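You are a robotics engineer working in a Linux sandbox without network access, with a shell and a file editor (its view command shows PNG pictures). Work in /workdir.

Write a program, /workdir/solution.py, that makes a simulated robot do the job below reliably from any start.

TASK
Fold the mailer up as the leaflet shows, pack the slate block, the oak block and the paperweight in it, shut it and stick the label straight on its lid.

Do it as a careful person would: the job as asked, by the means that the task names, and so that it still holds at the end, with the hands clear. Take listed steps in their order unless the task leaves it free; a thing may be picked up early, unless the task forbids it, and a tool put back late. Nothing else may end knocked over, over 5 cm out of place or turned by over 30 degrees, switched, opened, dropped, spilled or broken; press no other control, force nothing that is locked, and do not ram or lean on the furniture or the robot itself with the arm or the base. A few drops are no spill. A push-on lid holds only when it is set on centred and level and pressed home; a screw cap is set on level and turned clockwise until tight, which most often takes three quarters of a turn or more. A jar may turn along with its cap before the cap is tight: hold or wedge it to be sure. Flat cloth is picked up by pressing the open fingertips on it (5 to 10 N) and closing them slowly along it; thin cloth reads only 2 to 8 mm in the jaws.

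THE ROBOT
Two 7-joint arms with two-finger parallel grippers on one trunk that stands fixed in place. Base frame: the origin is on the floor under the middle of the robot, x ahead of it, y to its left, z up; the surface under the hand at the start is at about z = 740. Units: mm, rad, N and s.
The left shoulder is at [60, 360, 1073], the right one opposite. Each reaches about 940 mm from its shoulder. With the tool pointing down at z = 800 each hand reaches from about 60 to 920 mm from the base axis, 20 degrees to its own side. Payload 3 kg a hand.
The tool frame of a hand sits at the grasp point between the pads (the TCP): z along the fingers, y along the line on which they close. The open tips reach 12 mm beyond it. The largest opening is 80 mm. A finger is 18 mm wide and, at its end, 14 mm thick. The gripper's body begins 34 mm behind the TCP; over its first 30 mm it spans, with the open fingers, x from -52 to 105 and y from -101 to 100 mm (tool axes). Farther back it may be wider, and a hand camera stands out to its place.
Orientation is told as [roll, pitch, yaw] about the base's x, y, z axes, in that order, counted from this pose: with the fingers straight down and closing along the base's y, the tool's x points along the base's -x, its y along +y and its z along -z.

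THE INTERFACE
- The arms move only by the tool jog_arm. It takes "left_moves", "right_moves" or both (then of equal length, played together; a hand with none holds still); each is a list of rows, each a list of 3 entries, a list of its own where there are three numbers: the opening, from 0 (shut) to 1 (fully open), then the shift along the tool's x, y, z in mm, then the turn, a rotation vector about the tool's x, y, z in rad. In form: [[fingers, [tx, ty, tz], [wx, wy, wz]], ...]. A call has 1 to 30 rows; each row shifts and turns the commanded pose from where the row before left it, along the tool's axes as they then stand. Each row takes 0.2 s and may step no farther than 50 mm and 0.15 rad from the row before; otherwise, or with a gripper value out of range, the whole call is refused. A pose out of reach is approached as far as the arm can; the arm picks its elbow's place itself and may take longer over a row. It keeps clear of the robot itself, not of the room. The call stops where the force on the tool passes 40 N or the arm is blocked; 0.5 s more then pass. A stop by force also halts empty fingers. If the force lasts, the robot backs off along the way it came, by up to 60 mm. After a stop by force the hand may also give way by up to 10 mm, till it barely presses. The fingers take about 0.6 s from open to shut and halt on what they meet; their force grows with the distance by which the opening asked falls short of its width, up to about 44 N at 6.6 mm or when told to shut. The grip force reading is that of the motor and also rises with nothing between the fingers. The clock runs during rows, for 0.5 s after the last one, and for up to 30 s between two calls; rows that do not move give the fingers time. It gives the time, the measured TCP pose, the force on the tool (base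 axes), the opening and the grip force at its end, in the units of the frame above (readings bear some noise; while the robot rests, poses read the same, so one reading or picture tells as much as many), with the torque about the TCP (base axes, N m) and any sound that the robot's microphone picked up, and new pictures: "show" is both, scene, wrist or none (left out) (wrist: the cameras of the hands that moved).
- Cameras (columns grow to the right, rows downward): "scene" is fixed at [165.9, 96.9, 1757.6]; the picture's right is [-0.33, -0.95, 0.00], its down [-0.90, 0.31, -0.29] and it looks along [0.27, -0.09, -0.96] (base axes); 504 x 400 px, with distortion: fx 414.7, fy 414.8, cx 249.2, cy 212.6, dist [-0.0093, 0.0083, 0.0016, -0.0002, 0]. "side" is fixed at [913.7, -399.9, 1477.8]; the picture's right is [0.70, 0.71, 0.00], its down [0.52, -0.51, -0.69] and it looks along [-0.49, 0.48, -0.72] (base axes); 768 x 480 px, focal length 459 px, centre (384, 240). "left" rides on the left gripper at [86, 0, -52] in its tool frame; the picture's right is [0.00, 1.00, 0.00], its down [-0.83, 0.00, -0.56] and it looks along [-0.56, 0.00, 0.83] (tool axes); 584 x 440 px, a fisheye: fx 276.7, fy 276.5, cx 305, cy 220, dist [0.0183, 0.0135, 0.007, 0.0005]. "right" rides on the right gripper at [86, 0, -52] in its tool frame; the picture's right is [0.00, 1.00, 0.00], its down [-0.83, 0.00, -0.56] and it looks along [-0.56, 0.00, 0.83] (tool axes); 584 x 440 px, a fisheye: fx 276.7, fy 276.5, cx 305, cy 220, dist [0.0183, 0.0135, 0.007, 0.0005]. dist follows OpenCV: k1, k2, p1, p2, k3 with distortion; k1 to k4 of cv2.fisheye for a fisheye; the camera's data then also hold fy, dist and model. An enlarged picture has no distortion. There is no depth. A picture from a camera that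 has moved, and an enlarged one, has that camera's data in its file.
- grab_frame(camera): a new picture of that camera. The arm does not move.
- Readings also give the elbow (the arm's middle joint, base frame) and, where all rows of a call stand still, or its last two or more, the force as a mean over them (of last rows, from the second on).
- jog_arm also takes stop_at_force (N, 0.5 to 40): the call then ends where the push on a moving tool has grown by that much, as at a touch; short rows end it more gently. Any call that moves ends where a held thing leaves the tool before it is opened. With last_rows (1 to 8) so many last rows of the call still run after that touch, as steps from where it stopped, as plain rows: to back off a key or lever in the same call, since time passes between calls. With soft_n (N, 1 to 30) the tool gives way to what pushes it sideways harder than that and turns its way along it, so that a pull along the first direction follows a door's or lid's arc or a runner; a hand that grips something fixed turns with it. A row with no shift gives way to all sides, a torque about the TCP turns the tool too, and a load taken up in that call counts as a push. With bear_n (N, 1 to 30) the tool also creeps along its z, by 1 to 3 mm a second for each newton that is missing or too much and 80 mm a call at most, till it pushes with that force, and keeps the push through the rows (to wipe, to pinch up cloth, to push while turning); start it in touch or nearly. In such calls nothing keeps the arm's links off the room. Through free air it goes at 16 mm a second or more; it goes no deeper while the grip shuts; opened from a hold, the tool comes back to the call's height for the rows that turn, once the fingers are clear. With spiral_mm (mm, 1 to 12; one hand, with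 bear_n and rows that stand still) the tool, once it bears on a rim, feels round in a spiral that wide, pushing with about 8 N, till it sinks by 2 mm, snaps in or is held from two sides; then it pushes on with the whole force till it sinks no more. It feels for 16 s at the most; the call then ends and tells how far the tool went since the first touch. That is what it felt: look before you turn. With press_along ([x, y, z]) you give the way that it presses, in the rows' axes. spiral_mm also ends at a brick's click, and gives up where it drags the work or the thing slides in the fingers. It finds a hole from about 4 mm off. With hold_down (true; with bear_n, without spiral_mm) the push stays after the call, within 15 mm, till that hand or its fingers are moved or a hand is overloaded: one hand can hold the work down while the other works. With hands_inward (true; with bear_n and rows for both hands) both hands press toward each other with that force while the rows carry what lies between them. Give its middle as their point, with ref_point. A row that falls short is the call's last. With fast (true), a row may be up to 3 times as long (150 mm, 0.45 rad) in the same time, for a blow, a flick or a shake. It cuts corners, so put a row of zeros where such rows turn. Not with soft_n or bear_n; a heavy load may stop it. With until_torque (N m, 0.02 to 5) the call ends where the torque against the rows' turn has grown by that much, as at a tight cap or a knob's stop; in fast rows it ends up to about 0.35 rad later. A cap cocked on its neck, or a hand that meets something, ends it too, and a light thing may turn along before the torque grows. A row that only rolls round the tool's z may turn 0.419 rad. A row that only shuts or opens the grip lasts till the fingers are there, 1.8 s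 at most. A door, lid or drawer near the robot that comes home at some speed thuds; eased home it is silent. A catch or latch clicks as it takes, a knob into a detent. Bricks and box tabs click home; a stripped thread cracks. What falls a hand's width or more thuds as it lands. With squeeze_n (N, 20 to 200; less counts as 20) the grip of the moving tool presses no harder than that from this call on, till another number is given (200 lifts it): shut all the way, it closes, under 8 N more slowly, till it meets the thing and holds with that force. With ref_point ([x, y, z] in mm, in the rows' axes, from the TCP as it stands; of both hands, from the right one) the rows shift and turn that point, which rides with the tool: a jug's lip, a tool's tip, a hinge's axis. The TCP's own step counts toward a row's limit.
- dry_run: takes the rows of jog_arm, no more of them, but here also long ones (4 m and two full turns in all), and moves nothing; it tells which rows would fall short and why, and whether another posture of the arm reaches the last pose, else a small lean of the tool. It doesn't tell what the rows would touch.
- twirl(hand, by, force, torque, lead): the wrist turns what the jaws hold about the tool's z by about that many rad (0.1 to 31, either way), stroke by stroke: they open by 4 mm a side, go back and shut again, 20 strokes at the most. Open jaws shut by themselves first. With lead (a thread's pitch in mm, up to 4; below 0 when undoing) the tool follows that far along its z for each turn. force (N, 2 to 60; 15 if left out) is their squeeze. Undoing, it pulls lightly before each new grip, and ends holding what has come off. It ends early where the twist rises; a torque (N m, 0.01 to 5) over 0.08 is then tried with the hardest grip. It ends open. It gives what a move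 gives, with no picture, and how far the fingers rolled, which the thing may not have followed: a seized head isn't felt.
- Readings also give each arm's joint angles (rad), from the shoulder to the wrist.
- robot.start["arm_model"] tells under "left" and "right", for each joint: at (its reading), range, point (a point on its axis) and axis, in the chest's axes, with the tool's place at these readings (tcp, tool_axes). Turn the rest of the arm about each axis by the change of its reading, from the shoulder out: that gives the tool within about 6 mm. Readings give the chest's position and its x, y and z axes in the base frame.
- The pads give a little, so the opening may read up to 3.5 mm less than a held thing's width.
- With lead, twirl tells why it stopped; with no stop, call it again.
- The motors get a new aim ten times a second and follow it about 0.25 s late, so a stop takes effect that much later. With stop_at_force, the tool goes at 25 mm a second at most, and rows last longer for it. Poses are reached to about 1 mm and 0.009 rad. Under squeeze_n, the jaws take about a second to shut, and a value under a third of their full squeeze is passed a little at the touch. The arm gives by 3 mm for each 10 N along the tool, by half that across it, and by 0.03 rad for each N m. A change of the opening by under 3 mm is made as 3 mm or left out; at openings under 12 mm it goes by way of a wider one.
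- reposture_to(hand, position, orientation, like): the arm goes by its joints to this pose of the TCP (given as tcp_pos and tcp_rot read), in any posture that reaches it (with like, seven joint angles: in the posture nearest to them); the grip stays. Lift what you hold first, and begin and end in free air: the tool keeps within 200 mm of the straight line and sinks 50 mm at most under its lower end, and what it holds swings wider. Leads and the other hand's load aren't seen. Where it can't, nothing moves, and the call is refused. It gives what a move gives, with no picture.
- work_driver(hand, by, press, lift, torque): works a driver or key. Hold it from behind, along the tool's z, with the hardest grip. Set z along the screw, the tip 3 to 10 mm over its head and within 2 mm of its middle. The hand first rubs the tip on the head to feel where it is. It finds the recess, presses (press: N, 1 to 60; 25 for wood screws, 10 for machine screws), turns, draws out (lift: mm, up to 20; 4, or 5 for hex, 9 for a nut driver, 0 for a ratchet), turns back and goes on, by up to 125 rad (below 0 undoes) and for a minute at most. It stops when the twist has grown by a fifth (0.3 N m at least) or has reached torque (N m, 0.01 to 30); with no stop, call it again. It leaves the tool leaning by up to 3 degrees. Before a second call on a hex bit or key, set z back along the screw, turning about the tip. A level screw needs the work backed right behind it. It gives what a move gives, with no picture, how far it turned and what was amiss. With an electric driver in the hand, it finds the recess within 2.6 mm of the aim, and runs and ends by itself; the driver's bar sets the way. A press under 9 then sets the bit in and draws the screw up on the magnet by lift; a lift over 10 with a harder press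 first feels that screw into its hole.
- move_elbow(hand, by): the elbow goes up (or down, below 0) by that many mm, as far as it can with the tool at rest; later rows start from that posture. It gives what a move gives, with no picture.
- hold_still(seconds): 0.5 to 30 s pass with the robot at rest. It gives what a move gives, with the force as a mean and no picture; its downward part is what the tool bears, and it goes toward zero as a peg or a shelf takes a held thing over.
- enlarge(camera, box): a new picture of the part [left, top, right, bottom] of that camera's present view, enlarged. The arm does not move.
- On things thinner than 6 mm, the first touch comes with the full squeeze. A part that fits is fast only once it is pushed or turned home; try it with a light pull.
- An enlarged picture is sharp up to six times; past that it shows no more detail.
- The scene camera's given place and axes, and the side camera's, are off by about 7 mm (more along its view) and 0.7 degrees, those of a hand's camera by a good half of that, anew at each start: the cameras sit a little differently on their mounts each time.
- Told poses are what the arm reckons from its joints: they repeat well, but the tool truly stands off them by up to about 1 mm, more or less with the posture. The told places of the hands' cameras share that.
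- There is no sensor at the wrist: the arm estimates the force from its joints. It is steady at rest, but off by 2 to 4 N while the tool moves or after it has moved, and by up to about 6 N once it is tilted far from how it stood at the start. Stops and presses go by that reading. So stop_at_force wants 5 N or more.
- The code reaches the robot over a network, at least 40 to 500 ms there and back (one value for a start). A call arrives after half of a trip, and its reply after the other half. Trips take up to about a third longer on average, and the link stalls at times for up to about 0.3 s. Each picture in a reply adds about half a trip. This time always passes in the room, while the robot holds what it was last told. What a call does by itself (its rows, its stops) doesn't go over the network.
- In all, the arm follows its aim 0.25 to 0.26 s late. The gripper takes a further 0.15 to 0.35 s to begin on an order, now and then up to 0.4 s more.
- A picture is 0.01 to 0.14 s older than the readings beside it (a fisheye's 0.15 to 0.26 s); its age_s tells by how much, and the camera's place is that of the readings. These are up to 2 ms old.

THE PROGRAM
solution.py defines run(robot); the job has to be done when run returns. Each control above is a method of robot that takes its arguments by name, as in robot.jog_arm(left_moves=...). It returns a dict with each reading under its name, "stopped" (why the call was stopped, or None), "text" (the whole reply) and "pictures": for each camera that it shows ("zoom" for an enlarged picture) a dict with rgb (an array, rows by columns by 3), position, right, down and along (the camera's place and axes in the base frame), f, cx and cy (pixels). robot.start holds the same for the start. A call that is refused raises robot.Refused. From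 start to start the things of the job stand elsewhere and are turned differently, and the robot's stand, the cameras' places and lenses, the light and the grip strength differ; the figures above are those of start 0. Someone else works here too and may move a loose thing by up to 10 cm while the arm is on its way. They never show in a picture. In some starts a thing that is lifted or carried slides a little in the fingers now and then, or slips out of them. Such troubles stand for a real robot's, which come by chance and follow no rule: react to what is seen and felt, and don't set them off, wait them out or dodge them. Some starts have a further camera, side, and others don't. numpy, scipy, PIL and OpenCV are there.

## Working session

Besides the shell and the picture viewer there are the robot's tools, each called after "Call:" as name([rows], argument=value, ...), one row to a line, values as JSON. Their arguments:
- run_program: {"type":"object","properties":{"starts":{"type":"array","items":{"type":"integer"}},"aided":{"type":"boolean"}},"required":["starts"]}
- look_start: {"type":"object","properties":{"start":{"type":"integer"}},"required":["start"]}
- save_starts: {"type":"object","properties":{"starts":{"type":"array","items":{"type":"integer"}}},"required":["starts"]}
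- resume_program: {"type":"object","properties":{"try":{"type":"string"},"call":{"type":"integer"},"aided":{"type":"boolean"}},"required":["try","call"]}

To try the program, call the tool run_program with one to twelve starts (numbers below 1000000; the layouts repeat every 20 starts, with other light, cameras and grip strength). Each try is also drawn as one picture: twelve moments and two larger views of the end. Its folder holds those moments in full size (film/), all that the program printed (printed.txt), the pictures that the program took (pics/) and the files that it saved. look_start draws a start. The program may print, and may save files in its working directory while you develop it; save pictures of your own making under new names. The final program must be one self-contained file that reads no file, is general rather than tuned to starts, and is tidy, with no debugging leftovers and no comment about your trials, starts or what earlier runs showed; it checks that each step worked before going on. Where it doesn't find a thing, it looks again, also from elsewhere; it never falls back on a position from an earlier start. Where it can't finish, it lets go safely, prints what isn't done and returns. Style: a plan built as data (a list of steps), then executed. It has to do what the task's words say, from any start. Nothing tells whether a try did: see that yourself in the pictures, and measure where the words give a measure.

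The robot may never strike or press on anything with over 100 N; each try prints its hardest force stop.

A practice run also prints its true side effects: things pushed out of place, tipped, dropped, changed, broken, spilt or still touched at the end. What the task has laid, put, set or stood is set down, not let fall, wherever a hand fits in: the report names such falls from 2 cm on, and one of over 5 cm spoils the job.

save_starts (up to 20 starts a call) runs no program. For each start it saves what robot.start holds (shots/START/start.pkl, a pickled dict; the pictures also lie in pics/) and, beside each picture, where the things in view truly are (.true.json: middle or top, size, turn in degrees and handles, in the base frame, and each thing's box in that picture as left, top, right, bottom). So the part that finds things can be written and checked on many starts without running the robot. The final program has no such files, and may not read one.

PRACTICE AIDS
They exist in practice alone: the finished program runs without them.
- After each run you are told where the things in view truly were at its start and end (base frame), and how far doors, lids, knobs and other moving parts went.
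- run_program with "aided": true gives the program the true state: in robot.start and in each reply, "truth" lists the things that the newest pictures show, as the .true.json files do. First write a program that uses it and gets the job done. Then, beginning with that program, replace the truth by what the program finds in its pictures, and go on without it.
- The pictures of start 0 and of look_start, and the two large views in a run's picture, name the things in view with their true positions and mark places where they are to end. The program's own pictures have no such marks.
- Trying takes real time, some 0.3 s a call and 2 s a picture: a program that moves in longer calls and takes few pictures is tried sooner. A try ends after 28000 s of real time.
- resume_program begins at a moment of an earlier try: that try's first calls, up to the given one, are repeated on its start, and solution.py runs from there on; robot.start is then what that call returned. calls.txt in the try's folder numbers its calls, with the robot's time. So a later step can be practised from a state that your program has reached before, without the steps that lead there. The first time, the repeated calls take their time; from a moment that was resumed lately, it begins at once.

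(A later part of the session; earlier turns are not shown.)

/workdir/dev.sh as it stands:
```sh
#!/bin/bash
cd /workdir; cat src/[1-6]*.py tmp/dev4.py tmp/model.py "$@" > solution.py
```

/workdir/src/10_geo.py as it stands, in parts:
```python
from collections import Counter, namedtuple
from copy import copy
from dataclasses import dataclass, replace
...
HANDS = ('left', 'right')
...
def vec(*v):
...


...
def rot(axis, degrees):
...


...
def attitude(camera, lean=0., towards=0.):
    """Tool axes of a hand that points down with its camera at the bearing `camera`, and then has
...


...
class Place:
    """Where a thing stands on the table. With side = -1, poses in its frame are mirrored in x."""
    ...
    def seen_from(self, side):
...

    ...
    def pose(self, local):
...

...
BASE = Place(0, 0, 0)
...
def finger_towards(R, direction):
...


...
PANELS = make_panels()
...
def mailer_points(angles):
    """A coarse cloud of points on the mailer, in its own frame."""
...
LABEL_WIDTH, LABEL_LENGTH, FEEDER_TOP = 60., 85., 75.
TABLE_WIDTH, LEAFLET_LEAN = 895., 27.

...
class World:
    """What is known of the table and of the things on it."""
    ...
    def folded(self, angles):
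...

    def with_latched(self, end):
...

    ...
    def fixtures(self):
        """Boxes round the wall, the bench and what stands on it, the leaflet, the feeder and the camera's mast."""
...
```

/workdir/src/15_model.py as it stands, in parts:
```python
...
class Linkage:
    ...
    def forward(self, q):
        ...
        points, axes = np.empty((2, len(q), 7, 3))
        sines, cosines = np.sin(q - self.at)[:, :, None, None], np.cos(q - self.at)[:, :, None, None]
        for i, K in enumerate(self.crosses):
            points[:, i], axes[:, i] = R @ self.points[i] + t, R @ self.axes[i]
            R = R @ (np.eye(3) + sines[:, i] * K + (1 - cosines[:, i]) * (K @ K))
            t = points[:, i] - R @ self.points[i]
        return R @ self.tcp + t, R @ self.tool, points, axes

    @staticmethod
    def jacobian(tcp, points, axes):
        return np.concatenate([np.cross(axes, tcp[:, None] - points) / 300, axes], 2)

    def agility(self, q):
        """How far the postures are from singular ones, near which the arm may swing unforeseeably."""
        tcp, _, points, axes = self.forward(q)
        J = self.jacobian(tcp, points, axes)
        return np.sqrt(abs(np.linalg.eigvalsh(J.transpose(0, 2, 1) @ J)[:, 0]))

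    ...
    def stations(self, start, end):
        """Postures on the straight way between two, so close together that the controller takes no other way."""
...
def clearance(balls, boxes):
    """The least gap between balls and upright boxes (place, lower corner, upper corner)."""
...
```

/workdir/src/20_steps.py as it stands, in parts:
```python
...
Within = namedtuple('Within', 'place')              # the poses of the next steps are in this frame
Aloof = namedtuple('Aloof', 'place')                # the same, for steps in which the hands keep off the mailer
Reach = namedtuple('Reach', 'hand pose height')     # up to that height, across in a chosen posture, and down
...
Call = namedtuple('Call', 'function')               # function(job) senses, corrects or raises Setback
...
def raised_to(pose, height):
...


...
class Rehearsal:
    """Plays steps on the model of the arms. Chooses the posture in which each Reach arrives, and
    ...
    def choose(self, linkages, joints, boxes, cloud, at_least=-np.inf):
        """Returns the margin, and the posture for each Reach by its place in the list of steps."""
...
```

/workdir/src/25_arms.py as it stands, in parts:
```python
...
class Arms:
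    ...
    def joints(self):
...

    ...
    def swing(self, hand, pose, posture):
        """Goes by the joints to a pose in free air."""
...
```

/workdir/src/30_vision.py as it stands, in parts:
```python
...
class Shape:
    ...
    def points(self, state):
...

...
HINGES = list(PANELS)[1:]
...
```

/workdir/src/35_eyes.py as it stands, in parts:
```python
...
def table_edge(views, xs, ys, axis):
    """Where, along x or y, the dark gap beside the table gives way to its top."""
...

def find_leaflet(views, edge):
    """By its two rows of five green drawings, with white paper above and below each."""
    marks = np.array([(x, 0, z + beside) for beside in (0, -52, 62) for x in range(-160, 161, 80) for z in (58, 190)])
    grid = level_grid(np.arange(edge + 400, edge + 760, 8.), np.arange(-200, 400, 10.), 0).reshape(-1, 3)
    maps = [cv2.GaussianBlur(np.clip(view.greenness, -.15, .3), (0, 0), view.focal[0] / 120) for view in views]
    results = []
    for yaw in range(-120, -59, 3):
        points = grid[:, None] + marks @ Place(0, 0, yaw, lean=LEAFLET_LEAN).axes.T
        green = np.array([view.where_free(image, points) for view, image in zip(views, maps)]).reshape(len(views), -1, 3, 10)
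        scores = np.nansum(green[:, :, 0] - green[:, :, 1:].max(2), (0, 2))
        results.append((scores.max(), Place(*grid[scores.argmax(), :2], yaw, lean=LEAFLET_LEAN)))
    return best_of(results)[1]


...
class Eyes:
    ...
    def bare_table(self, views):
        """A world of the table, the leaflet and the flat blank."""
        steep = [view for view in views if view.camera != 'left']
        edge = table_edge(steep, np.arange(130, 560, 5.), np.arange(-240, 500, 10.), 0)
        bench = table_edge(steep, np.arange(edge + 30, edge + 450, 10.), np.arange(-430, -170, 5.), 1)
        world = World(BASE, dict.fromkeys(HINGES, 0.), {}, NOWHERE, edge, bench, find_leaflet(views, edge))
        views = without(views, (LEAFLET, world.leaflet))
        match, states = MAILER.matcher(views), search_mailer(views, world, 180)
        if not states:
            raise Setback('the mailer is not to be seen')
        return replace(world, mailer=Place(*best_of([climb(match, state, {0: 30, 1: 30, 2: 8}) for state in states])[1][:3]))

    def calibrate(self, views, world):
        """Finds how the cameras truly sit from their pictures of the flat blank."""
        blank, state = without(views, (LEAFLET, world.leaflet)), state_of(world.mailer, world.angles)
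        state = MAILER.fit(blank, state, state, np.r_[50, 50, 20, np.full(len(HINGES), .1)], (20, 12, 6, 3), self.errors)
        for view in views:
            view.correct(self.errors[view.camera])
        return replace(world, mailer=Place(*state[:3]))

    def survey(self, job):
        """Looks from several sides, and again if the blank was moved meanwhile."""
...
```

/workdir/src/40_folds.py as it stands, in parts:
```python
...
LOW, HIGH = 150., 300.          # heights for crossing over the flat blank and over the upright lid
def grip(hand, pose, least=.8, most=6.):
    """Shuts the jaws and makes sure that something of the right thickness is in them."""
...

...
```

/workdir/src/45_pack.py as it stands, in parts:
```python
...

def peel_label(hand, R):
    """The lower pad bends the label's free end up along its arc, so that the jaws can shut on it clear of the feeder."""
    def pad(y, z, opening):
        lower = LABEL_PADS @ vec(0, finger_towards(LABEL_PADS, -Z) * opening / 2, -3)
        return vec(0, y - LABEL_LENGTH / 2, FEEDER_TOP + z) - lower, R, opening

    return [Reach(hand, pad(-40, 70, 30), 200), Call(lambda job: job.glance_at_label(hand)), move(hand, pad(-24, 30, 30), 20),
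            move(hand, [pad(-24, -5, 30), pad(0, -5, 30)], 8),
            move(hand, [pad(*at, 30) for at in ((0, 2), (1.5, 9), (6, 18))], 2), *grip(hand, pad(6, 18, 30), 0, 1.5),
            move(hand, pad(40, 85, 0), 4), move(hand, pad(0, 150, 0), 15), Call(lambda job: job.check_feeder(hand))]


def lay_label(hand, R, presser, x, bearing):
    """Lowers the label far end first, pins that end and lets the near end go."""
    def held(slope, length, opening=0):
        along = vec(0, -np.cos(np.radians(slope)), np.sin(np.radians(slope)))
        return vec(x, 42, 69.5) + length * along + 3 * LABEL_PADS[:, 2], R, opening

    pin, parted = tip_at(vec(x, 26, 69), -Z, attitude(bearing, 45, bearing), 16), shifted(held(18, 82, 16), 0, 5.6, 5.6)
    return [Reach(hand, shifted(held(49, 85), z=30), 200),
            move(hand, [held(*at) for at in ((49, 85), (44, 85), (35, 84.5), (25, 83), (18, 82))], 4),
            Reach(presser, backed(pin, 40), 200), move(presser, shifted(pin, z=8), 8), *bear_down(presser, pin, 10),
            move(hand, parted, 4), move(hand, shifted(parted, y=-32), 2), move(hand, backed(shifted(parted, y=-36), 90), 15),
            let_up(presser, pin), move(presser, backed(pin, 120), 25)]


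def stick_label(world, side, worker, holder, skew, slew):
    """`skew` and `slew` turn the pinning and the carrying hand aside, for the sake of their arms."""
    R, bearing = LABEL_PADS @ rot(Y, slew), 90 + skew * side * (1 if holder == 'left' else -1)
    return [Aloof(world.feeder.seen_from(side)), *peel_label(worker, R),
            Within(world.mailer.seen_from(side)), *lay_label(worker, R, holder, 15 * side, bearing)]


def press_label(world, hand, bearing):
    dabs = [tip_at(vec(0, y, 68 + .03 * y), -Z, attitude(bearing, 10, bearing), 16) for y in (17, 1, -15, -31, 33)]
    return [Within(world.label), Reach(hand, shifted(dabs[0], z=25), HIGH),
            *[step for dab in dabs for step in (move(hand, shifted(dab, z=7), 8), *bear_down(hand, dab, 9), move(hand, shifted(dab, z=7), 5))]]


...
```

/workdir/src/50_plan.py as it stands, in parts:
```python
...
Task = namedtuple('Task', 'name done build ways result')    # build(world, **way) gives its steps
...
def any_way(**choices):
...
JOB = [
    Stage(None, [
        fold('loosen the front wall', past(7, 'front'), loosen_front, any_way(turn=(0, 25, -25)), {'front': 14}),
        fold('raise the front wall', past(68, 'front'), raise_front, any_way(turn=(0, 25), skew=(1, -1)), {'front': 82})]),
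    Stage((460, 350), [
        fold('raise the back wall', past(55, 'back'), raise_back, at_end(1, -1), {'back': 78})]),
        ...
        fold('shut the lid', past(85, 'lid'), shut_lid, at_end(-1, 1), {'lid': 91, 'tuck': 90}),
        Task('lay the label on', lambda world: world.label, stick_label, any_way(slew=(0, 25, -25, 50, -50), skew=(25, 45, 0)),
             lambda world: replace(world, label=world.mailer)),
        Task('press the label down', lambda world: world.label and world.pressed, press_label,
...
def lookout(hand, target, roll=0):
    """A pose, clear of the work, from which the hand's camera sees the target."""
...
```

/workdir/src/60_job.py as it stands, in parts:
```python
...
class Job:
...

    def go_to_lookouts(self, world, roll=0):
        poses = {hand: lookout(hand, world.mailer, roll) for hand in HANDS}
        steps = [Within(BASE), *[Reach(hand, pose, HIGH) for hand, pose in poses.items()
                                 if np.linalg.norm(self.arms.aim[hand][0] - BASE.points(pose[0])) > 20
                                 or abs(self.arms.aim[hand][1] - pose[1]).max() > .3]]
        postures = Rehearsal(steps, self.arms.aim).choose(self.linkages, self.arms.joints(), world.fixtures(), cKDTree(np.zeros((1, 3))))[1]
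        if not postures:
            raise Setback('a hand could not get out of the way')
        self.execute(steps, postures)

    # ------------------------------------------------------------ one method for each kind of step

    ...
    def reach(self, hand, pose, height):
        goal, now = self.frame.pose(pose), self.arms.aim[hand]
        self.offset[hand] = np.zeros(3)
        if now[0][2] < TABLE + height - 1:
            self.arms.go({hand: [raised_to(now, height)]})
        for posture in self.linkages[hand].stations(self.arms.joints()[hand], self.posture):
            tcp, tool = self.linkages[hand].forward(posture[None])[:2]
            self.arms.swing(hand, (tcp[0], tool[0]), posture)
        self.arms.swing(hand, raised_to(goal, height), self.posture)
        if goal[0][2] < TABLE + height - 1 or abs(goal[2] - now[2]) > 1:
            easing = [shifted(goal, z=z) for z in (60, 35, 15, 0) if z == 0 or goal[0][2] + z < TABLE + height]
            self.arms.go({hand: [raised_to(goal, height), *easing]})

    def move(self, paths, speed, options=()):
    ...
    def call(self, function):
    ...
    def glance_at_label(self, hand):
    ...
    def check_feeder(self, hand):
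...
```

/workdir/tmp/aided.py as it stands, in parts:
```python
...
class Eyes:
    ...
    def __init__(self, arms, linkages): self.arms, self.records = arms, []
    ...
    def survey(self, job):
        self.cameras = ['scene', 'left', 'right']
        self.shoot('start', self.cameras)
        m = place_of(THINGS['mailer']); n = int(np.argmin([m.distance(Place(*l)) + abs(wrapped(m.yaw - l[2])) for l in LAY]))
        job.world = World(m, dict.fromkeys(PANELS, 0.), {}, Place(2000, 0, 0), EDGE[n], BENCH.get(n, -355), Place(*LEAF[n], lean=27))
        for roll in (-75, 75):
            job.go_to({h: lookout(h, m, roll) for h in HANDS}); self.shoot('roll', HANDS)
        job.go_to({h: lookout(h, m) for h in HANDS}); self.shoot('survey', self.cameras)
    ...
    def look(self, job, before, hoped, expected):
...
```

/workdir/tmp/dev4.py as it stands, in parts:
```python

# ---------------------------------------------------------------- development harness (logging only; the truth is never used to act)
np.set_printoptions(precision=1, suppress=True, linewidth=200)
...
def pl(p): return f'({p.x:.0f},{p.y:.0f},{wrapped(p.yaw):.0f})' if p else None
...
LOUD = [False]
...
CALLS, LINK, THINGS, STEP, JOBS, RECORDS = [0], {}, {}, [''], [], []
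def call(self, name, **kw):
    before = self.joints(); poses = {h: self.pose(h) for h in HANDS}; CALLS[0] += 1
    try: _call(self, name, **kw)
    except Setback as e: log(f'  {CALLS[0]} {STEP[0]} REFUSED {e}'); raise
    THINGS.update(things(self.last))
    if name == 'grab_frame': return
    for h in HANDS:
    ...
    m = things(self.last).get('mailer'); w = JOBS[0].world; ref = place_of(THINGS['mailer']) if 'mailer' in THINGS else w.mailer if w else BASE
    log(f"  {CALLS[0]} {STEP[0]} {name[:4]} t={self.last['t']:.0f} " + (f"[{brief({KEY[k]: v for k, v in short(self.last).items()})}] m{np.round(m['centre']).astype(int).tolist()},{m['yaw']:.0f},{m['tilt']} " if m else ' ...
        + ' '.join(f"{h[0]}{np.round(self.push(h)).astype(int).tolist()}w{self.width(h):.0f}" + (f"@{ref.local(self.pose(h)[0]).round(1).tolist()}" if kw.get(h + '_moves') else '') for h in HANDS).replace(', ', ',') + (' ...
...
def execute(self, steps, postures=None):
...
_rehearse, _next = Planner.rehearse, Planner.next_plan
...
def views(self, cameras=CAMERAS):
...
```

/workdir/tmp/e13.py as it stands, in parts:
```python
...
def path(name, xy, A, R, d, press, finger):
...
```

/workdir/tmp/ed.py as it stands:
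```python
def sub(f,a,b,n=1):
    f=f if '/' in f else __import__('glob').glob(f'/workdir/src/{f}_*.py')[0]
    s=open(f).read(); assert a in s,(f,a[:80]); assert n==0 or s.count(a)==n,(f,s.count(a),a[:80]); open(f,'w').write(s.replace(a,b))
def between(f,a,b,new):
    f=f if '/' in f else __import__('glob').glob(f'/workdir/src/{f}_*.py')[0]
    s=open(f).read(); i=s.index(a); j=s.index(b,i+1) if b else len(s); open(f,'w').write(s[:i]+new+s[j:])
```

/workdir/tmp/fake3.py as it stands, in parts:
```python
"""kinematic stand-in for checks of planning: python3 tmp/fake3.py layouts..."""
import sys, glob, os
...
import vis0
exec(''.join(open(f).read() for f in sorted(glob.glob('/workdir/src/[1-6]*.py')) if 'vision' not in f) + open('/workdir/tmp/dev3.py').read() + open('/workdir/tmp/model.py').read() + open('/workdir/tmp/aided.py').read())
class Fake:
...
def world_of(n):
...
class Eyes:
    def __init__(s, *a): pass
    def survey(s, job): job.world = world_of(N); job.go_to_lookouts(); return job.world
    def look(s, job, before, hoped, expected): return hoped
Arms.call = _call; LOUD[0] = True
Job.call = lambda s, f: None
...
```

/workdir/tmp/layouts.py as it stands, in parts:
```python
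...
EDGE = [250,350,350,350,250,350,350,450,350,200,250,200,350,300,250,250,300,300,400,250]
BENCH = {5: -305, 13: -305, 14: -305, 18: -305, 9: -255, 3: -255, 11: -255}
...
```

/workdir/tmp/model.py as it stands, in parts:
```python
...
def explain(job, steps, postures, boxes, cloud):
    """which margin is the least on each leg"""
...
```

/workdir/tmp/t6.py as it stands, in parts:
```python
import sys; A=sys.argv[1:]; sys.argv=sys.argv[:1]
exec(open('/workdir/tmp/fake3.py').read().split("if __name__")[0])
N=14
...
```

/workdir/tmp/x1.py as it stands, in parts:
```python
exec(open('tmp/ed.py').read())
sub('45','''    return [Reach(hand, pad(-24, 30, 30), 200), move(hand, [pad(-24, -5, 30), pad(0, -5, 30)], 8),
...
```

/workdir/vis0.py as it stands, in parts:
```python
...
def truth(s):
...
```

```bash
cd /workdir && cp -r src old/src_v5 && cat > tmp/e.py <<'EOF'
exec(open('tmp/ed.py').read())
sub('35','''def find_leaflet(views, edge):''','''def table_edges(views):
    """The near edge and the right one, which the bench hides from the right hand."""
    edge = table_edge([view for view in views if view.camera != 'left'], np.arange(130, 560, 5.), np.arange(-240, 500, 10.), 0)
    return edge, table_edge([view for view in views if view.camera != 'right'], np.arange(edge + 30, edge + 450, 10.), np.arange(-430, -170, 5.), 1)


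def find_leaflet(views, edge):''')
between('35',"        steep = [view","        world = World(BASE","        edge, bench = table_edges(views)\n")
sub('35','''        return replace(world, mailer=Place(*state[:3]))
''','''        edge, bench = table_edges(views[-3:])
        return replace(world, mailer=Place(*state[:3]), edge=edge, bench=bench)
''')
sub('10','TABLE_WIDTH, LEAFLET_LEAN = 895., 27.','TABLE_WIDTH, LEAFLET_LEAN = 890., 27.')
between('60','    def go_to_lookouts','    # -----------','''    def go_to_lookouts(self, world, roll=0):
        """A hand that cannot get to its lookout stays where it is."""
        for hand in HANDS:
            pose, (position, axes, _) = lookout(hand, world.mailer, roll), self.arms.aim[hand]
            if np.linalg.norm(position - BASE.points(pose[0])) > 20 or abs(axes - pose[1]).max() > .3:
                steps = [Within(BASE), Reach(hand, pose, HIGH)]
                postures = Rehearsal(steps, self.arms.aim).choose(self.linkages, self.arms.joints(), world.fixtures(), cKDTree([Z]))[1]
                with suppress(Setback):
                    self.execute(steps if postures else [], postures)

''')
sub('10','from copy import copy','from contextlib import suppress\nfrom copy import copy')
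between('60','        for posture in self.linkages[hand].stations','        if goal[0][2] <','''        start = raised_to(now, height), self.arms.joints()[hand]
        stops = [(self.linkages[hand].tool_pose(posture), posture) for posture in self.linkages[hand].stations(start[1], self.posture)]
        for before, stop in zip([start, *stops], [*stops, (raised_to(goal, height), self.posture)]):
            try:
                self.arms.swing(hand, *stop)
            except Setback:
                self.arms.swing(hand, *before)
                raise
''')
sub('15','''    @staticmethod
    def jacobian(''','''    def tool_pose(self, posture):
        tcp, tool = self.forward(posture[None])[:2]
        return tcp[0], tool[0]

    @staticmethod
    def jacobian(''')
sub('./tmp/dev4.py','''t={self.last['t']:.0f} " + (f"[{brief''','''t={self.last['t']:.0f} " + (f"SLOW{time.time() - began:.0f} " if time.time() - began > 8 else '') + (f"[{brief''')
sub('./tmp/dev4.py','CALLS[0] += 1\n','CALLS[0] += 1; began = time.time()\n')
s=open('tmp/fake3.py').read()
s=s.replace(" if 'vision' not in f) + open('/workdir/tmp/dev3.py').read() + open('/workdir/tmp/model.py').read() + open('/workdir/tmp/aided.py').read())",") + open('/workdir/tmp/dev4.py').read().replace(\"pickle.dump(dict(world\",\"(dict(world\").replace(\", open(f'w{CALLS[0]}.pkl', 'wb'))\",')') + open('/workdir/tmp/model.py').read() + open('/workdir/tmp/layouts.py').read())")
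s=s.replace("dict.fromkeys(PANELS, 0.)","dict.fromkeys(HINGES, 0.)").replace("def __init__(s, *a): pass","def __init__(s, *a): s.errors = 0").replace("job.go_to_lookouts(); ","job.go_to_lookouts(job.world); ").replace("def look(s, job, before, hoped, expected): return hoped","def look(s, job, likely, other): return likely")
s=s.replace("Arms.call = _call; ","Arms.call = _call; THINGS = type('D', (dict,), {'update': lambda *a: 0})(); ")
open('tmp/fake3.py','w').write(s)
EOF
python3 tmp/e.py; time ./fakeall.sh 14 11; cat tmp/fake_14.out tmp/fake_11.out | sed 's/\[[^]]*\] >/>/' | cut -c1-130
```

```text
--- layout 14
0 t=12 (364,50,-78) > loosen the front wall  -1,l,r,0 m=25 (3r 1s)
0 t=72 (364,50,-78) > raise the front wall  1,l,r,0,1 m=23 (1r 0s)
0 t=127 (364,50,-78) > move the oak block aside ['(605,-170,0)'] r,0,140.0 m=25 (7r 4s)
0 t=158 (364,50,-78) > move the paperweight aside ['(605,280,0)'] l,90,140.0 m=25 (12r 3s)
0 t=188 (364,50,-78) > slide the mailer (460,45,-90) -1,r m=25 (5r 3s)
0 t=213 (460,45,-90) > raise the back wall  -1,r,l m=20 (1r 1s)
0 t=298 (460,45,-90) > move the paperweight aside ['(655,305,0)'] l,90,140.0 m=25 (27r 9s)
0 t=323 (460,45,-90) > slide the mailer (535,120,-90) -1,r m=25 (22r 8s)
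0 t=349 (535,120,-90) > fold the right ears in  1,l,r m=25 (3r 1s)
0 t=419 (535,120,-90) > raise the right side  1,l,r m=17 (2r 1s)
0 t=457 (535,120,-90) > roll the right side in  1,l,r m=25 (1r 0s)
0 t=512 (535,120,-90) > slide the mailer (490,50,-102) -1,r m=25 (56r 17s)
0 t=531 (490,50,-102) > fold the left ears in  -1,r,l m=15 (3r 1s)
0 t=601 (490,50,-102) > raise the left side  -1,r,l m=21 (2r 1s)
0 t=642 (490,50,-102) > roll the left side in  -1,r,l m=25 (1r 0s)
0 t=688 (490,50,-102) > pack the slate block  r,0,300.0 m=18 (283r 29s)
0 t=730 (490,50,-102) > pack the oak block  r,180,140.0 m=16 (12r 3s)
0 t=767 (490,50,-102) > pack the paperweight  l,180,140.0 m=18 (10r 2s)
0 t=804 (490,50,-102) > crease the tuck  1,r,l m=25 (8r 2s)
0 t=855 (490,50,-102) > crease the lid  1,l m=25 (66r 4s)
0 t=890 (490,50,-102) > crease the left wing  -1,r,l m=25 (1r 0s)
0 t=936 (490,50,-102) > crease the right wing  1,l,r m=25 (1r 0s)
0 t=981 (490,50,-102) > put the wings in  1,l,r m=18 (1r 0s)
0 t=1011 (490,50,-102) > shut the lid  -1,r,l m=25 (1r 0s)
0 t=1072 (490,50,-102) > lay the label on  1,r,l,-25,25 m=-49 (60r 2s)
0 t=1144 (490,50,-102) > press the label down  l,-90 m=25 (1r 0s)
--- layout 11
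0 t=17 (350,243,-115) > loosen the front wall  1,l,r,0 m=25 (1r 0s)
0 t=71 (350,243,-115) > raise the front wall  1,l,r,25,1 m=25 (9r 2s)
0 t=129 (350,243,-115) > move the slate block aside ['(605,-145,0)'] r,0,140.0 m=25 (9r 4s)
0 t=155 (350,243,-115) > move the oak block aside ['(330,-145,0)'] r,180,140.0 m=25 (6r 3s)
0 t=188 (350,243,-115) > move the paperweight aside ['(255,-70,0)'] r,0,140.0 m=20 (20r 3s)
0 t=214 (350,243,-115) > slide the mailer (460,95,-90) -1,r m=24 (4r 3s)
0 t=241 (460,95,-90) > raise the back wall  -1,r,l m=20 (1r 0s)
0 t=321 (460,95,-90) > slide the mailer (475,140,-78) 1,l m=24 (40r 9s)
0 t=339 (475,140,-78) > fold the right ears in  1,l,r m=18 (3r 1s)
0 t=412 (475,140,-78) > raise the right side  1,l,r m=11 (2r 1s)
0 t=456 (475,140,-78) > roll the right side in  1,l,r m=22 (1r 0s)
0 t=502 (475,140,-78) > slide the mailer (460,70,-90) 1,l m=25 (44r 10s)
0 t=521 (460,70,-90) > fold the left ears in  -1,r,l m=22 (3r 1s)
0 t=591 (460,70,-90) > raise the left side  -1,r,l m=21 (2r 1s)
0 t=632 (460,70,-90) > roll the left side in  -1,r,l m=25 (1r 0s)
0 t=678 (460,70,-90) > slide the mailer (520,130,-78) 1,l m=25 (474r 41s)
0 t=697 (520,130,-78) > pack the slate block  r,180,140.0 m=18 (21r 4s)
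0 t=733 (520,130,-78) > pack the oak block  r,0,140.0 m=16 (19r 4s)
0 t=772 (520,130,-78) > pack the paperweight  r,0,140.0 m=18 (10r 3s)
0 t=808 (520,130,-78) > crease the tuck  1,r,l m=25 (8r 2s)
0 t=856 (520,130,-78) > crease the lid  -1,r m=24 (7r 2s)
0 t=891 (520,130,-78) > crease the left wing  -1,r,l m=25 (1r 0s)
0 t=934 (520,130,-78) > crease the right wing  1,l,r m=20 (1r 0s)
0 t=979 (520,130,-78) > put the wings in  1,l,r m=23 (1r 0s)
0 t=1006 (520,130,-78) > shut the lid  -1,r,l m=25 (1r 0s)
0 t=1068 (520,130,-78) > lay the label on  1,r,l,0,45 m=14 (1r 0s)
0 t=1142 (520,130,-78) > press the label down  l,-90 m=25 (1r 0s)
real	1m39.623s
user	3m14.463s
sys	0m1.066s
```

```bash
cd /workdir && grep -A6 'lay the label' tmp/fake_14.log | cut -c1-200; python3 - <<'EOF'
import sys; sys.path.insert(0,'.'); import vis0
exec(open('tmp/layouts.py').read())
for n in range(20):
    T=vis0.truth(n); l=T['label']; print(n,[round(v) for v in l['centre'][:2]],round(l['yaw']),'wall',BENCH.get(n,-355)+890,'gap',BENCH.get(n,-355)+890-round(l['centre'][1]),'edge',EDGE[n], end=' | ' if n%2==0 else '\n')
EOF
python3 tmp/m.py 2 1.3 shots/14/pics/000_scene.png shots/14/pics/000_left.png 2>/dev/null || ls shots/14 shots/14/pics
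```

```text
0 t=1072 (490,50,-102) [F=89 B=89 L=91 K=90 rI=90 rLw=88 lI=90 lLw=88] > lay the label on  1,r,l,-25,25 m=-49 (60r 2s)
       left1 {'box0': -49, 'way box0': -18} q=[0.1, -0.5, -0.7, 2.9, 2.2, 0.2, -1.6]
       left12 {'way box0': 5} q=[1.5, 0.2, -0.7, 2.4, -1.3, 0.7, -2.8]
       hands vs boxes [-7, 185, 161, 170, 6, 290]
0 t=1144 (490,50,-102) [F=89 B=89 L=91 K=90 rI=90 rLw=88 lI=90 lLw=88] > press the label down  l,-90 m=25 (1r 0s)
0 [548, 406] -72 wall 535 gap 129 edge 250 | 1 [641, 435] -90 wall 535 gap 100 edge 350
2 [689, 335] -80 wall 535 gap 200 edge 350 | 3 [565, 516] -92 wall 635 gap 119 edge 350
4 [566, 387] -122 wall 535 gap 148 edge 250 | 5 [720, 420] -122 wall 585 gap 165 edge 350
6 [742, 436] -100 wall 535 gap 99 edge 350 | 7 [755, 388] -102 wall 535 gap 147 edge 450
8 [692, 383] -107 wall 535 gap 152 edge 350 | 9 [448, 459] -52 wall 635 gap 176 edge 200
10 [622, 342] -64 wall 535 gap 193 edge 250 | 11 [536, 454] -116 wall 635 gap 181 edge 200
12 [695, 438] -115 wall 535 gap 97 edge 350 | 13 [643, 427] -67 wall 585 gap 158 edge 300
14 [430, 490] -124 wall 585 gap 95 edge 250 | 15 [612, 353] -58 wall 535 gap 182 edge 250
16 [697, 447] -111 wall 535 gap 88 edge 300 | 17 [543, 395] -82 wall 535 gap 140 edge 300
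18 [647, 379] -83 wall 585 gap 206 edge 400 | 19 [545, 410] -78 wall 535 gap 125 edge 250
```

View /workdir/tmp/a.png

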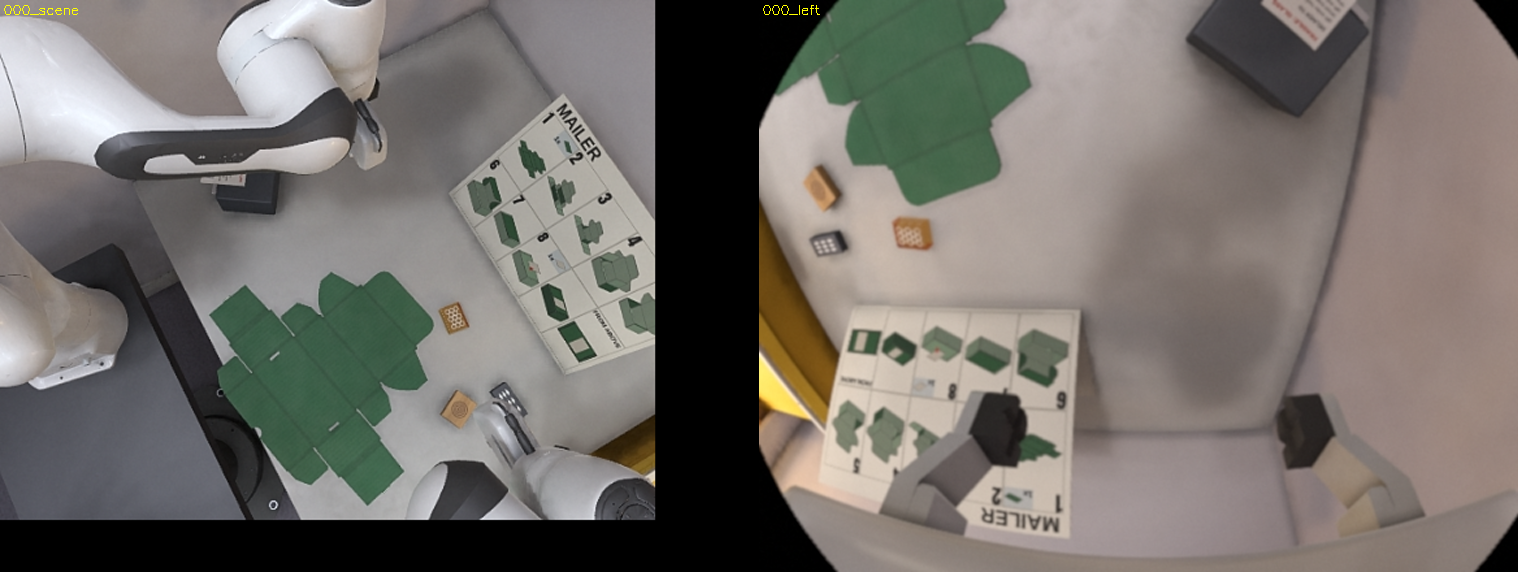

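```bash
cd /workdir && cat > tmp/t2.py <<'EOF'
import sys; sys.argv=sys.argv[:1]+[]; __name__='x'
exec(open('/workdir/tmp/fake3.py').read())
LOG=open('/dev/null','w')
import os
N=int(os.environ.get('N',14)); job=Job(Fake(N)); w=world_of(N).with_latched(1).with_latched(-1).folded({'lid':91,'tuck':90,('wing',1):88,('wing',-1):88}); w=replace(w,mailer=Place(490,50,-90),blocks={})
job.world=w; job.go_to_lookouts(w)
for pitch in (45,38,30):
  LABEL_PADS=rot(X,pitch)@attitude(0)
  for side in (1,-1):
    for slew in (-60,-50,-40,-30,-20,-10,0,10,20,30,40,50,60):
        R=LABEL_PADS@rot(Y,slew)
        t=Task('p',None,lambda world: [Aloof(world.feeder.seen_from(side)),*peel_label('left',R)],[{}],replace)
        p=_rehearse(job.planner,w,t,{},-200)
        if p.margin>-30:
            ex=explain(job,p.steps,p.postures,w.fixtures(),cKDTree(w.mailer.points(mailer_points(w.angles)))) if p.postures else ''
            print(pitch,side,slew,round(p.margin),[round(float(clearance(p.reach,[b]))) for b in w.fixtures()[::4]],ex[:1])
EOF
python3 tmp/t2.py
```

```text
30 1 -30 -10 [3, -2] ["left1 {'q4': -1, 'box0': 9, 'strain': 2, 'sv': 7, 'way q4': 20, 'way box0': 19} q=[-1.2, -0.6, 0.9, 3.0, 2.1, 0.5, -1.0]"]
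30 1 -10 -18 [-23, -1] ["left1 {'q4': 11, 'box0': -18, 'sv': 25, 'way q4': 21, 'way box0': -9} q=[-0.4, -0.4, -0.1, 3.0, 1.1, 0.4, -0.4]"]
30 -1 50 -15 [-5, -2] ["left1 {'q5': -15, 'self': 13, 'box0': -6, 'way q4': 20, 'way box0': -5} q=[-0.1, -0.5, -0.6, 3.0, -2.8, 0.4, 0.1]"]
```

```bash
cd /workdir && cat > tmp/t2.py <<'EOF'
import sys; sys.argv=sys.argv[:1]+[]; __name__='x'
exec(open('/workdir/tmp/fake3.py').read())
LOG=open('/dev/null','w')
import os
N=int(os.environ.get('N',14)); job=Job(Fake(N)); w=world_of(N).with_latched(1).with_latched(-1).folded({'lid':91,'tuck':90,('wing',1):88,('wing',-1):88}); w=replace(w,mailer=Place(490,50,-90),blocks={})
job.world=w; job.go_to_lookouts(w)
def peel(hand, R):
    def pad(y, z, opening):
        lower = R @ vec(0, finger_towards(R, -Z) * opening / 2, -3)
        return vec(0, y - LABEL_LENGTH / 2, FEEDER_TOP + z) - lower, R, opening
    return [Reach(hand, pad(-20, 70, 30), 200), move(hand, pad(-20, 30, 30), 20),
            move(hand, [pad(-20, -5, 30), pad(0, -5, 30)], 8),
            move(hand, [pad(*at, 30) for at in ((0, 2), (1.5, 9), (6, 18))], 2), 
            move(hand, pad(40, 85, 0), 4), move(hand, pad(30, 150, 0), 15)]
for twist in (0,12,24):
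 for pitch in (45,37,30,22):
  for side in (1,-1):
    for slew in (-40,-30,-20,-10,0,10,20,30,40):
        R=rot(Z,twist*side)@rot(X,pitch)@attitude(0)@rot(Y,slew)
        t=Task('p',None,lambda world: [Aloof(world.feeder.seen_from(side)),*peel('left',R)],[{}],replace)
        p=_rehearse(job.planner,w,t,{},-12)
        if p.margin>-12 and p.postures:
            ex=explain(job,p.steps,p.postures,w.fixtures(),cKDTree(w.mailer.points(mailer_points(w.angles)))) if p.postures else ''
            print(twist,pitch,side,slew,round(p.margin),[round(float(clearance(p.reach,[b]))) for b in w.fixtures()[::4]],str(ex[:1]).replace("'",'')[:120])
EOF
python3 tmp/t2.py
```

```text
0 30 1 -30 -2 [13, 4] ["left1 {q4: 12, strain: 17, sv: 10} q=[-1.2, -0.6, 1.1, 3.0, 2.1, 0.5, -0.9]"]
0 30 1 -10 -7 [-13, 3] ["left1 {q4: 13, box0: -7, strain: 19, sv: 13, way q4: 22, way box0: 1} q=[-0.1, -0.4, -0.3, 3.0, 1.0, 0.3, -0.3]"]
0 22 1 -30 0 [15, -1] ["left1 {q6: 22, strain: 0, sv: 2, way box0: 20} q=[-1.0, -0.4, 0.9, 2.9, 2.1, 0.2, -1.0]"]
0 22 1 -20 7 [4, -1] ["left1 {q4: 18} q=[-1.4, -1.0, 1.2, 2.9, 1.7, 0.9, -0.5]"]
0 22 1 -10 -1 [-9, -1] ["left1 {q4: 12, box0: 7, strain: 22, sv: 6, way q4: 22, way box0: 8} q=[-0.3, -0.4, -0.1, 3.0, 0.7, 0.3, -0.1]"]
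12 30 1 -30 -4 [30, 4] ["left1 {q5: 14, strain: 3, sv: 3} q=[-1.2, -0.6, 1.2, 2.9, 2.3, 0.3, -0.8]"]
12 30 1 -20 10 [20, 4] ["left1 {q4: 10, way q4: 20} q=[-1.5, -1.1, 1.3, 3.0, 1.9, 0.9, -0.4]"]
12 30 1 -10 -9 [6, 4] ["left1 {q4: 11, box0: -8, strain: -7, sv: -9, way q4: 21, way box0: 18} q=[-0.1, -0.4, -0.3, 3.0, 1.1, 0.1, -0.2]"]
12 30 -1 40 -1 [-7, 4] ["left1 {q5: 2, box0: -1, sv: 5, way box0: 4} q=[-0.3, -0.4, -0.2, 2.9, -2.6, 0.3, 0.2]"]
12 22 1 -40 2 [40, 0] ["left1 {q4: 16, way q4: 25} q=[-1.3, -1.2, 1.6, 3.0, 2.1, 0.5, -0.2]"]
12 22 1 -30 7 [31, -1] ["left1 {q4: 12, way q4: 21} q=[-1.4, -1.3, 1.5, 3.0, 2.0, 0.8, -0.2]"]
12 22 1 -20 7 [22, -1] ["left1 {q4: 18} q=[-1.5, -1.1, 1.3, 2.9, 1.8, 0.9, -0.3]"]
12 22 1 -10 7 [8, -1] ["left1 {box0: 22} q=[-1.5, -1.0, 1.2, 2.9, 1.6, 1.0, -0.3]"]
12 22 1 0 -11 [-15, -1] ["left1 {q4: 19, box0: -11, strain: -6, sv: 7, way box0: 3} q=[-0.1, -0.4, -0.4, 2.9, 0.4, 0.4, 0.3]"]
12 22 -1 40 7 [-1, 0] ["left1 {box0: 9, sv: 25, way box0: 20} q=[-1.1, -0.4, 0.6, 2.8, -2.6, 0.1, 0.4]"]
24 45 -1 40 3 [-5, 12] ["left1 {q5: 16, box0: 23, way box0: 20} q=[-0.9, -0.4, 0.6, 2.9, -2.8, 0.4, 1.0]"]
24 37 1 -20 -3 [23, 10] ["left1 {q4: 5, strain: -3, sv: 3} q=[-1.3, -0.7, 1.2, 2.9, 2.1, 0.4, -0.5]"]
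24 37 1 -10 15 [13, 10] ["left1 {q4: 15, way q4: 24} q=[-1.4, -0.8, 1.1, 3.0, 1.9, 0.7, -0.4]"]
24 37 -1 40 5 [-3, 10] ["left1 {box0: 24, way box0: 20} q=[-1.0, -0.4, 0.6, 2.9, -2.6, 0.2, 0.7]"]
24 30 1 -40 3 [44, 6] ["left1 {q5: 13, strain: 8, sv: 24} q=[-1.4, -0.9, 1.6, 2.8, 2.3, 0.2, -0.3]"]
24 30 1 -30 5 [36, 6] ["left1 {q4: 10, way q4: 20} q=[-1.4, -1.4, 1.6, 3.0, 2.1, 0.8, 0.1]"]
24 30 1 -20 11 [25, 6] ["left1 {q4: 11, way q4: 21} q=[-1.4, -1.3, 1.4, 3.0, 2.0, 0.9, -0.0]"]
24 30 1 -10 14 [14, 6] ["left1 {q4: 17} q=[-1.5, -1.1, 1.3, 3.0, 1.8, 1.1, -0.2]"]
24 30 1 0 -7 [-5, 5] ["left1 {q4: 16, box0: -7, strain: 16, sv: 12, way q4: 24, way box0: 7} q=[-0.2, -0.4, -0.2, 3.0, 1.0, 0.2, 0.0]"]
24 30 -1 40 3 [-1, 6] ["left1 {q4: 18, way box0: 5} q=[-0.5, -0.4, -0.0, 2.9, -2.2, 0.3, 0.1]"]
24 22 1 -40 9 [44, 1] ["left1 {q4: 21} q=[-1.4, -1.3, 1.7, 2.9, 1.9, 0.5, 0.2]"]
24 22 1 -30 9 [38, 1] ["left1 {q4: 17} q=[-1.4, -1.3, 1.6, 3.0, 1.8, 0.8, 0.2]"]
24 22 1 -20 9 [26, 1] ["left1 {q4: 20} q=[-1.5, -1.3, 1.4, 2.9, 1.8, 0.9, 0.0]"]
24 22 1 -10 9 [15, 1] []
24 22 1 0 1 [1, 1] ["left1 {q4: 19, box0: 1, sv: 14, way box0: 17} q=[-0.4, -0.4, 0.0, 2.9, 0.7, 0.3, 0.3]"]
24 22 -1 30 -7 [-15, 1] ["left1 {q4: 13, way q4: 22} q=[-1.4, -1.6, 1.6, 3.0, 1.9, 1.0, -2.9]"]
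24 22 -1 40 3 [2, 1] ["left1 {q4: 23, way box0: 4} q=[-0.4, -0.4, -0.0, 2.9, -1.9, 0.4, -0.3]"]
```

```bash
cd /workdir && cat > tmp/e.py <<'EOF'
exec(open('tmp/ed.py').read())
between('45','def peel_label','def lay_label','''def peel_label(hand, R, steep):
    """The lower pad bends the label's free end up along its arc, so that the jaws can shut on it clear of the feeder."""
    def pad(y, z, opening=30):
        lower = rot(X, -steep) @ LABEL_PADS @ vec(0, finger_towards(LABEL_PADS, -Z) * opening / 2, -3)
        return vec(0, y - LABEL_LENGTH / 2, FEEDER_TOP + z) - lower, rot(X, -steep) @ R, opening

    bent = pad(6 + .3 * steep, 18 + .25 * steep)
    return [Reach(hand, pad(steep - 40, 70), 200), Call(lambda job: job.glance_at_label(hand)), move(hand, pad(-22, 30), 20),
            move(hand, [pad(-22, -5), pad(0, -5)], 8), move(hand, [pad(0, 2), pad(1.5, 9), bent], 2), *grip(hand, bent, 0, 1.5),
            move(hand, pad(40, 85, 0), 4), move(hand, pad(1.5 * steep, 150, 0), 15), Call(lambda job: job.check_feeder(hand))]


''')
between('45','def stick_label','def press_label','''def stick_label(world, side, worker, holder, skew, slew, steep):
    """`skew` turns the pinning hand aside, `slew` and `steep` the carrying one, for the sake of their arms."""
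    R, bearing = LABEL_PADS @ rot(Y, slew), 90 + skew * side * (1 if holder == 'left' else -1)
    return [Aloof(world.feeder.seen_from(side)), *peel_label(worker, R, steep),
            Within(world.mailer.seen_from(side)), *lay_label(worker, R, holder, 15 * side, bearing)]


''')
sub('50',"""stick_label, any_way(slew=(0, 25, -25, 50, -50), skew=(25, 45, 0)),
             lambda""","""stick_label,
             any_way(steep=(0, 18), slew=(0, 22, -22, 45, -45), skew=(25, 45, 0)), lambda""")
EOF
python3 tmp/e.py; cat > tmp/t2.py <<'EOF'
import sys; A=sys.argv[1:]; __name__='x'
exec(open('/workdir/tmp/fake3.py').read())
LOG=open('/dev/null','w')
for N in map(int,A):
  job=Job(Fake(N)); w=world_of(N).with_latched(1).with_latched(-1).folded({'lid':91,'tuck':90,('wing',1):88,('wing',-1):88}); w=replace(w,mailer=Place(490,w.bench+385,-90),blocks={})
  job.world=w; job.go_to_lookouts(w); t=JOB[-1].tasks[-2]; R=[]
  for way in t.ways:
    p=_rehearse(job.planner,w,t,way,-12)
    if p.margin>-12 and p.postures: R.append((round(p.margin),way,p))
  R.sort(key=lambda r:-r[0]); print(N,[(m,','.join(str(v)[:1] if isinstance(v,str) else str(v) for v in way.values())) for m,way,p in R[:5]])
  if R and R[0][0]<10: p=R[0][2]; print('   ',[round(float(clearance(p.reach,[b]))) for b in w.fixtures()[::4]],explain(job,p.steps,p.postures,w.fixtures(),cKDTree(w.mailer.points(mailer_points(w.angles)))))
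EOF
export OMP_NUM_THREADS=1 OPENBLAS_NUM_THREADS=1; python3 tmp/t2.py 0 1 2 3 4 5 6 7 8 9 > tmp/o0.txt & python3 tmp/t2.py 10 11 12 13 14 15 16 17 18 19 > tmp/o1.txt; wait; cat tmp/o0.txt tmp/o1.txt | tr -d "'"
```

```text
0 [(14, 1,r,l,0,0,25), (14, -1,r,l,0,0,25), (14, 1,r,l,0,0,45), (14, -1,r,l,0,0,45), (14, 1,r,l,0,22,25)]
1 [(21, 1,r,l,0,0,25), (21, 1,r,l,0,0,45), (21, -1,r,l,0,22,25), (21, -1,r,l,0,22,45), (21, 1,r,l,0,-22,25)]
2 [(21, 1,r,l,0,0,25), (21, -1,r,l,0,0,25), (21, 1,r,l,0,0,45), (21, -1,r,l,0,0,45), (21, 1,r,l,0,22,25)]
3 [(21, 1,r,l,0,0,25), (21, 1,r,l,0,0,45), (21, 1,r,l,0,-22,25), (21, 1,r,l,0,-22,45), (21, -1,r,l,0,45,45)]
4 [(14, 1,r,l,0,-22,25), (14, 1,r,l,0,-22,45), (14, -1,r,l,0,45,45), (14, 1,r,l,0,-45,45), (10, -1,r,l,18,45,45)]
5 [(14, 1,r,l,0,-22,25), (14, 1,r,l,0,-22,45), (14, -1,r,l,0,45,45), (14, 1,r,l,0,-45,45), (12, -1,r,l,0,45,25)]
6 [(21, 1,r,l,0,-22,25), (21, 1,r,l,0,-22,45), (21, -1,r,l,0,45,45), (21, 1,r,l,0,-45,45), (8, 1,r,l,0,0,25)]
7 [(21, 1,r,l,0,0,25), (21, 1,r,l,0,0,45), (21, -1,r,l,0,22,25), (21, -1,r,l,0,22,45), (21, 1,r,l,0,-22,25)]
8 [(21, 1,r,l,0,0,25), (21, 1,r,l,0,0,45), (21, -1,r,l,0,45,45), (21, 1,r,l,0,-45,45), (11, 1,r,l,18,0,25)]
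9 [(14, 1,r,l,0,0,25), (14, -1,r,l,0,0,25), (14, 1,r,l,0,0,45), (14, -1,r,l,0,0,45), (14, -1,r,l,0,22,25)]
10 [(21, 1,r,l,0,0,25), (21, -1,r,l,0,0,25), (21, 1,r,l,0,0,45), (21, -1,r,l,0,0,45), (21, 1,r,l,0,22,25)]
11 [(21, 1,r,l,0,0,25), (21, -1,r,l,0,0,25), (21, 1,r,l,0,0,45), (21, -1,r,l,0,0,45), (21, 1,r,l,0,-22,25)]
12 [(21, 1,r,l,0,-22,25), (21, 1,r,l,0,-22,45), (13, 1,r,l,0,-45,45), (11, 1,r,l,18,-22,25), (11, 1,r,l,18,-22,45)]
13 [(21, 1,r,l,0,0,25), (21, -1,r,l,0,0,25), (21, 1,r,l,0,0,45), (21, -1,r,l,0,0,45), (21, -1,r,l,0,22,25)]
14 [(5, 1,r,l,18,-22,25), (5, 1,r,l,18,-22,45)]
    [4, -3] ["left1 {q4: 12, way q4: 21} q=[-1.4, -1.0, 1.2, 3.0, 1.8, 0.9, -0.6]"]
15 [(14, 1,r,l,0,0,25), (14, -1,r,l,0,0,25), (14, 1,r,l,0,0,45), (14, -1,r,l,0,0,45), (14, 1,r,l,0,22,25)]
16 [(21, 1,r,l,0,-22,25), (21, 1,r,l,0,-22,45), (15, 1,r,l,0,-45,45), (11, 1,r,l,18,-22,25), (11, 1,r,l,18,-22,45)]
17 [(21, 1,r,l,0,0,25), (21, -1,r,l,0,0,25), (21, 1,r,l,0,0,45), (21, -1,r,l,0,0,45), (21, 1,r,l,0,22,25)]
18 [(21, 1,r,l,0,0,25), (21, -1,r,l,0,0,25), (21, 1,r,l,0,0,45), (21, -1,r,l,0,0,45), (21, -1,r,l,0,22,25)]
19 [(21, 1,r,l,0,0,25), (21, -1,r,l,0,0,25), (21, 1,r,l,0,0,45), (21, -1,r,l,0,0,45), (21, 1,r,l,0,22,25)]
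```

```bash
cd /workdir && cat > tmp/e50.py <<'EOF'
def run(robot):
    job = Job(robot); LOUD[0] = True
    w = job.world = job.eyes.survey(job); print(w.edge, w.bench, pl(w.feeder))
    R = LABEL_PADS @ rot(Y, -22)
    t = Task('p', None, lambda world: [Aloof(world.feeder), *peel_label('left', R, 18)], [{}], replace)
    p = _rehearse(job.planner, w, t, {}, -200); print(p.margin)
    steps = p.steps[:-2]
    for i, step in enumerate(steps):
        job.posture = p.postures.get(i); STEP[0] = str(i)
        getattr(job, type(step).__name__.lower())(*step)
        if i in (4, 5, 6, 8, 9): job.arms.call('grab_frame', camera='left')
    job.arms.call('grab_frame', camera='right'); job.arms.call('grab_frame', camera='scene')
EOF
./dev.sh tmp/e50.py
```

```text
(no output)
```

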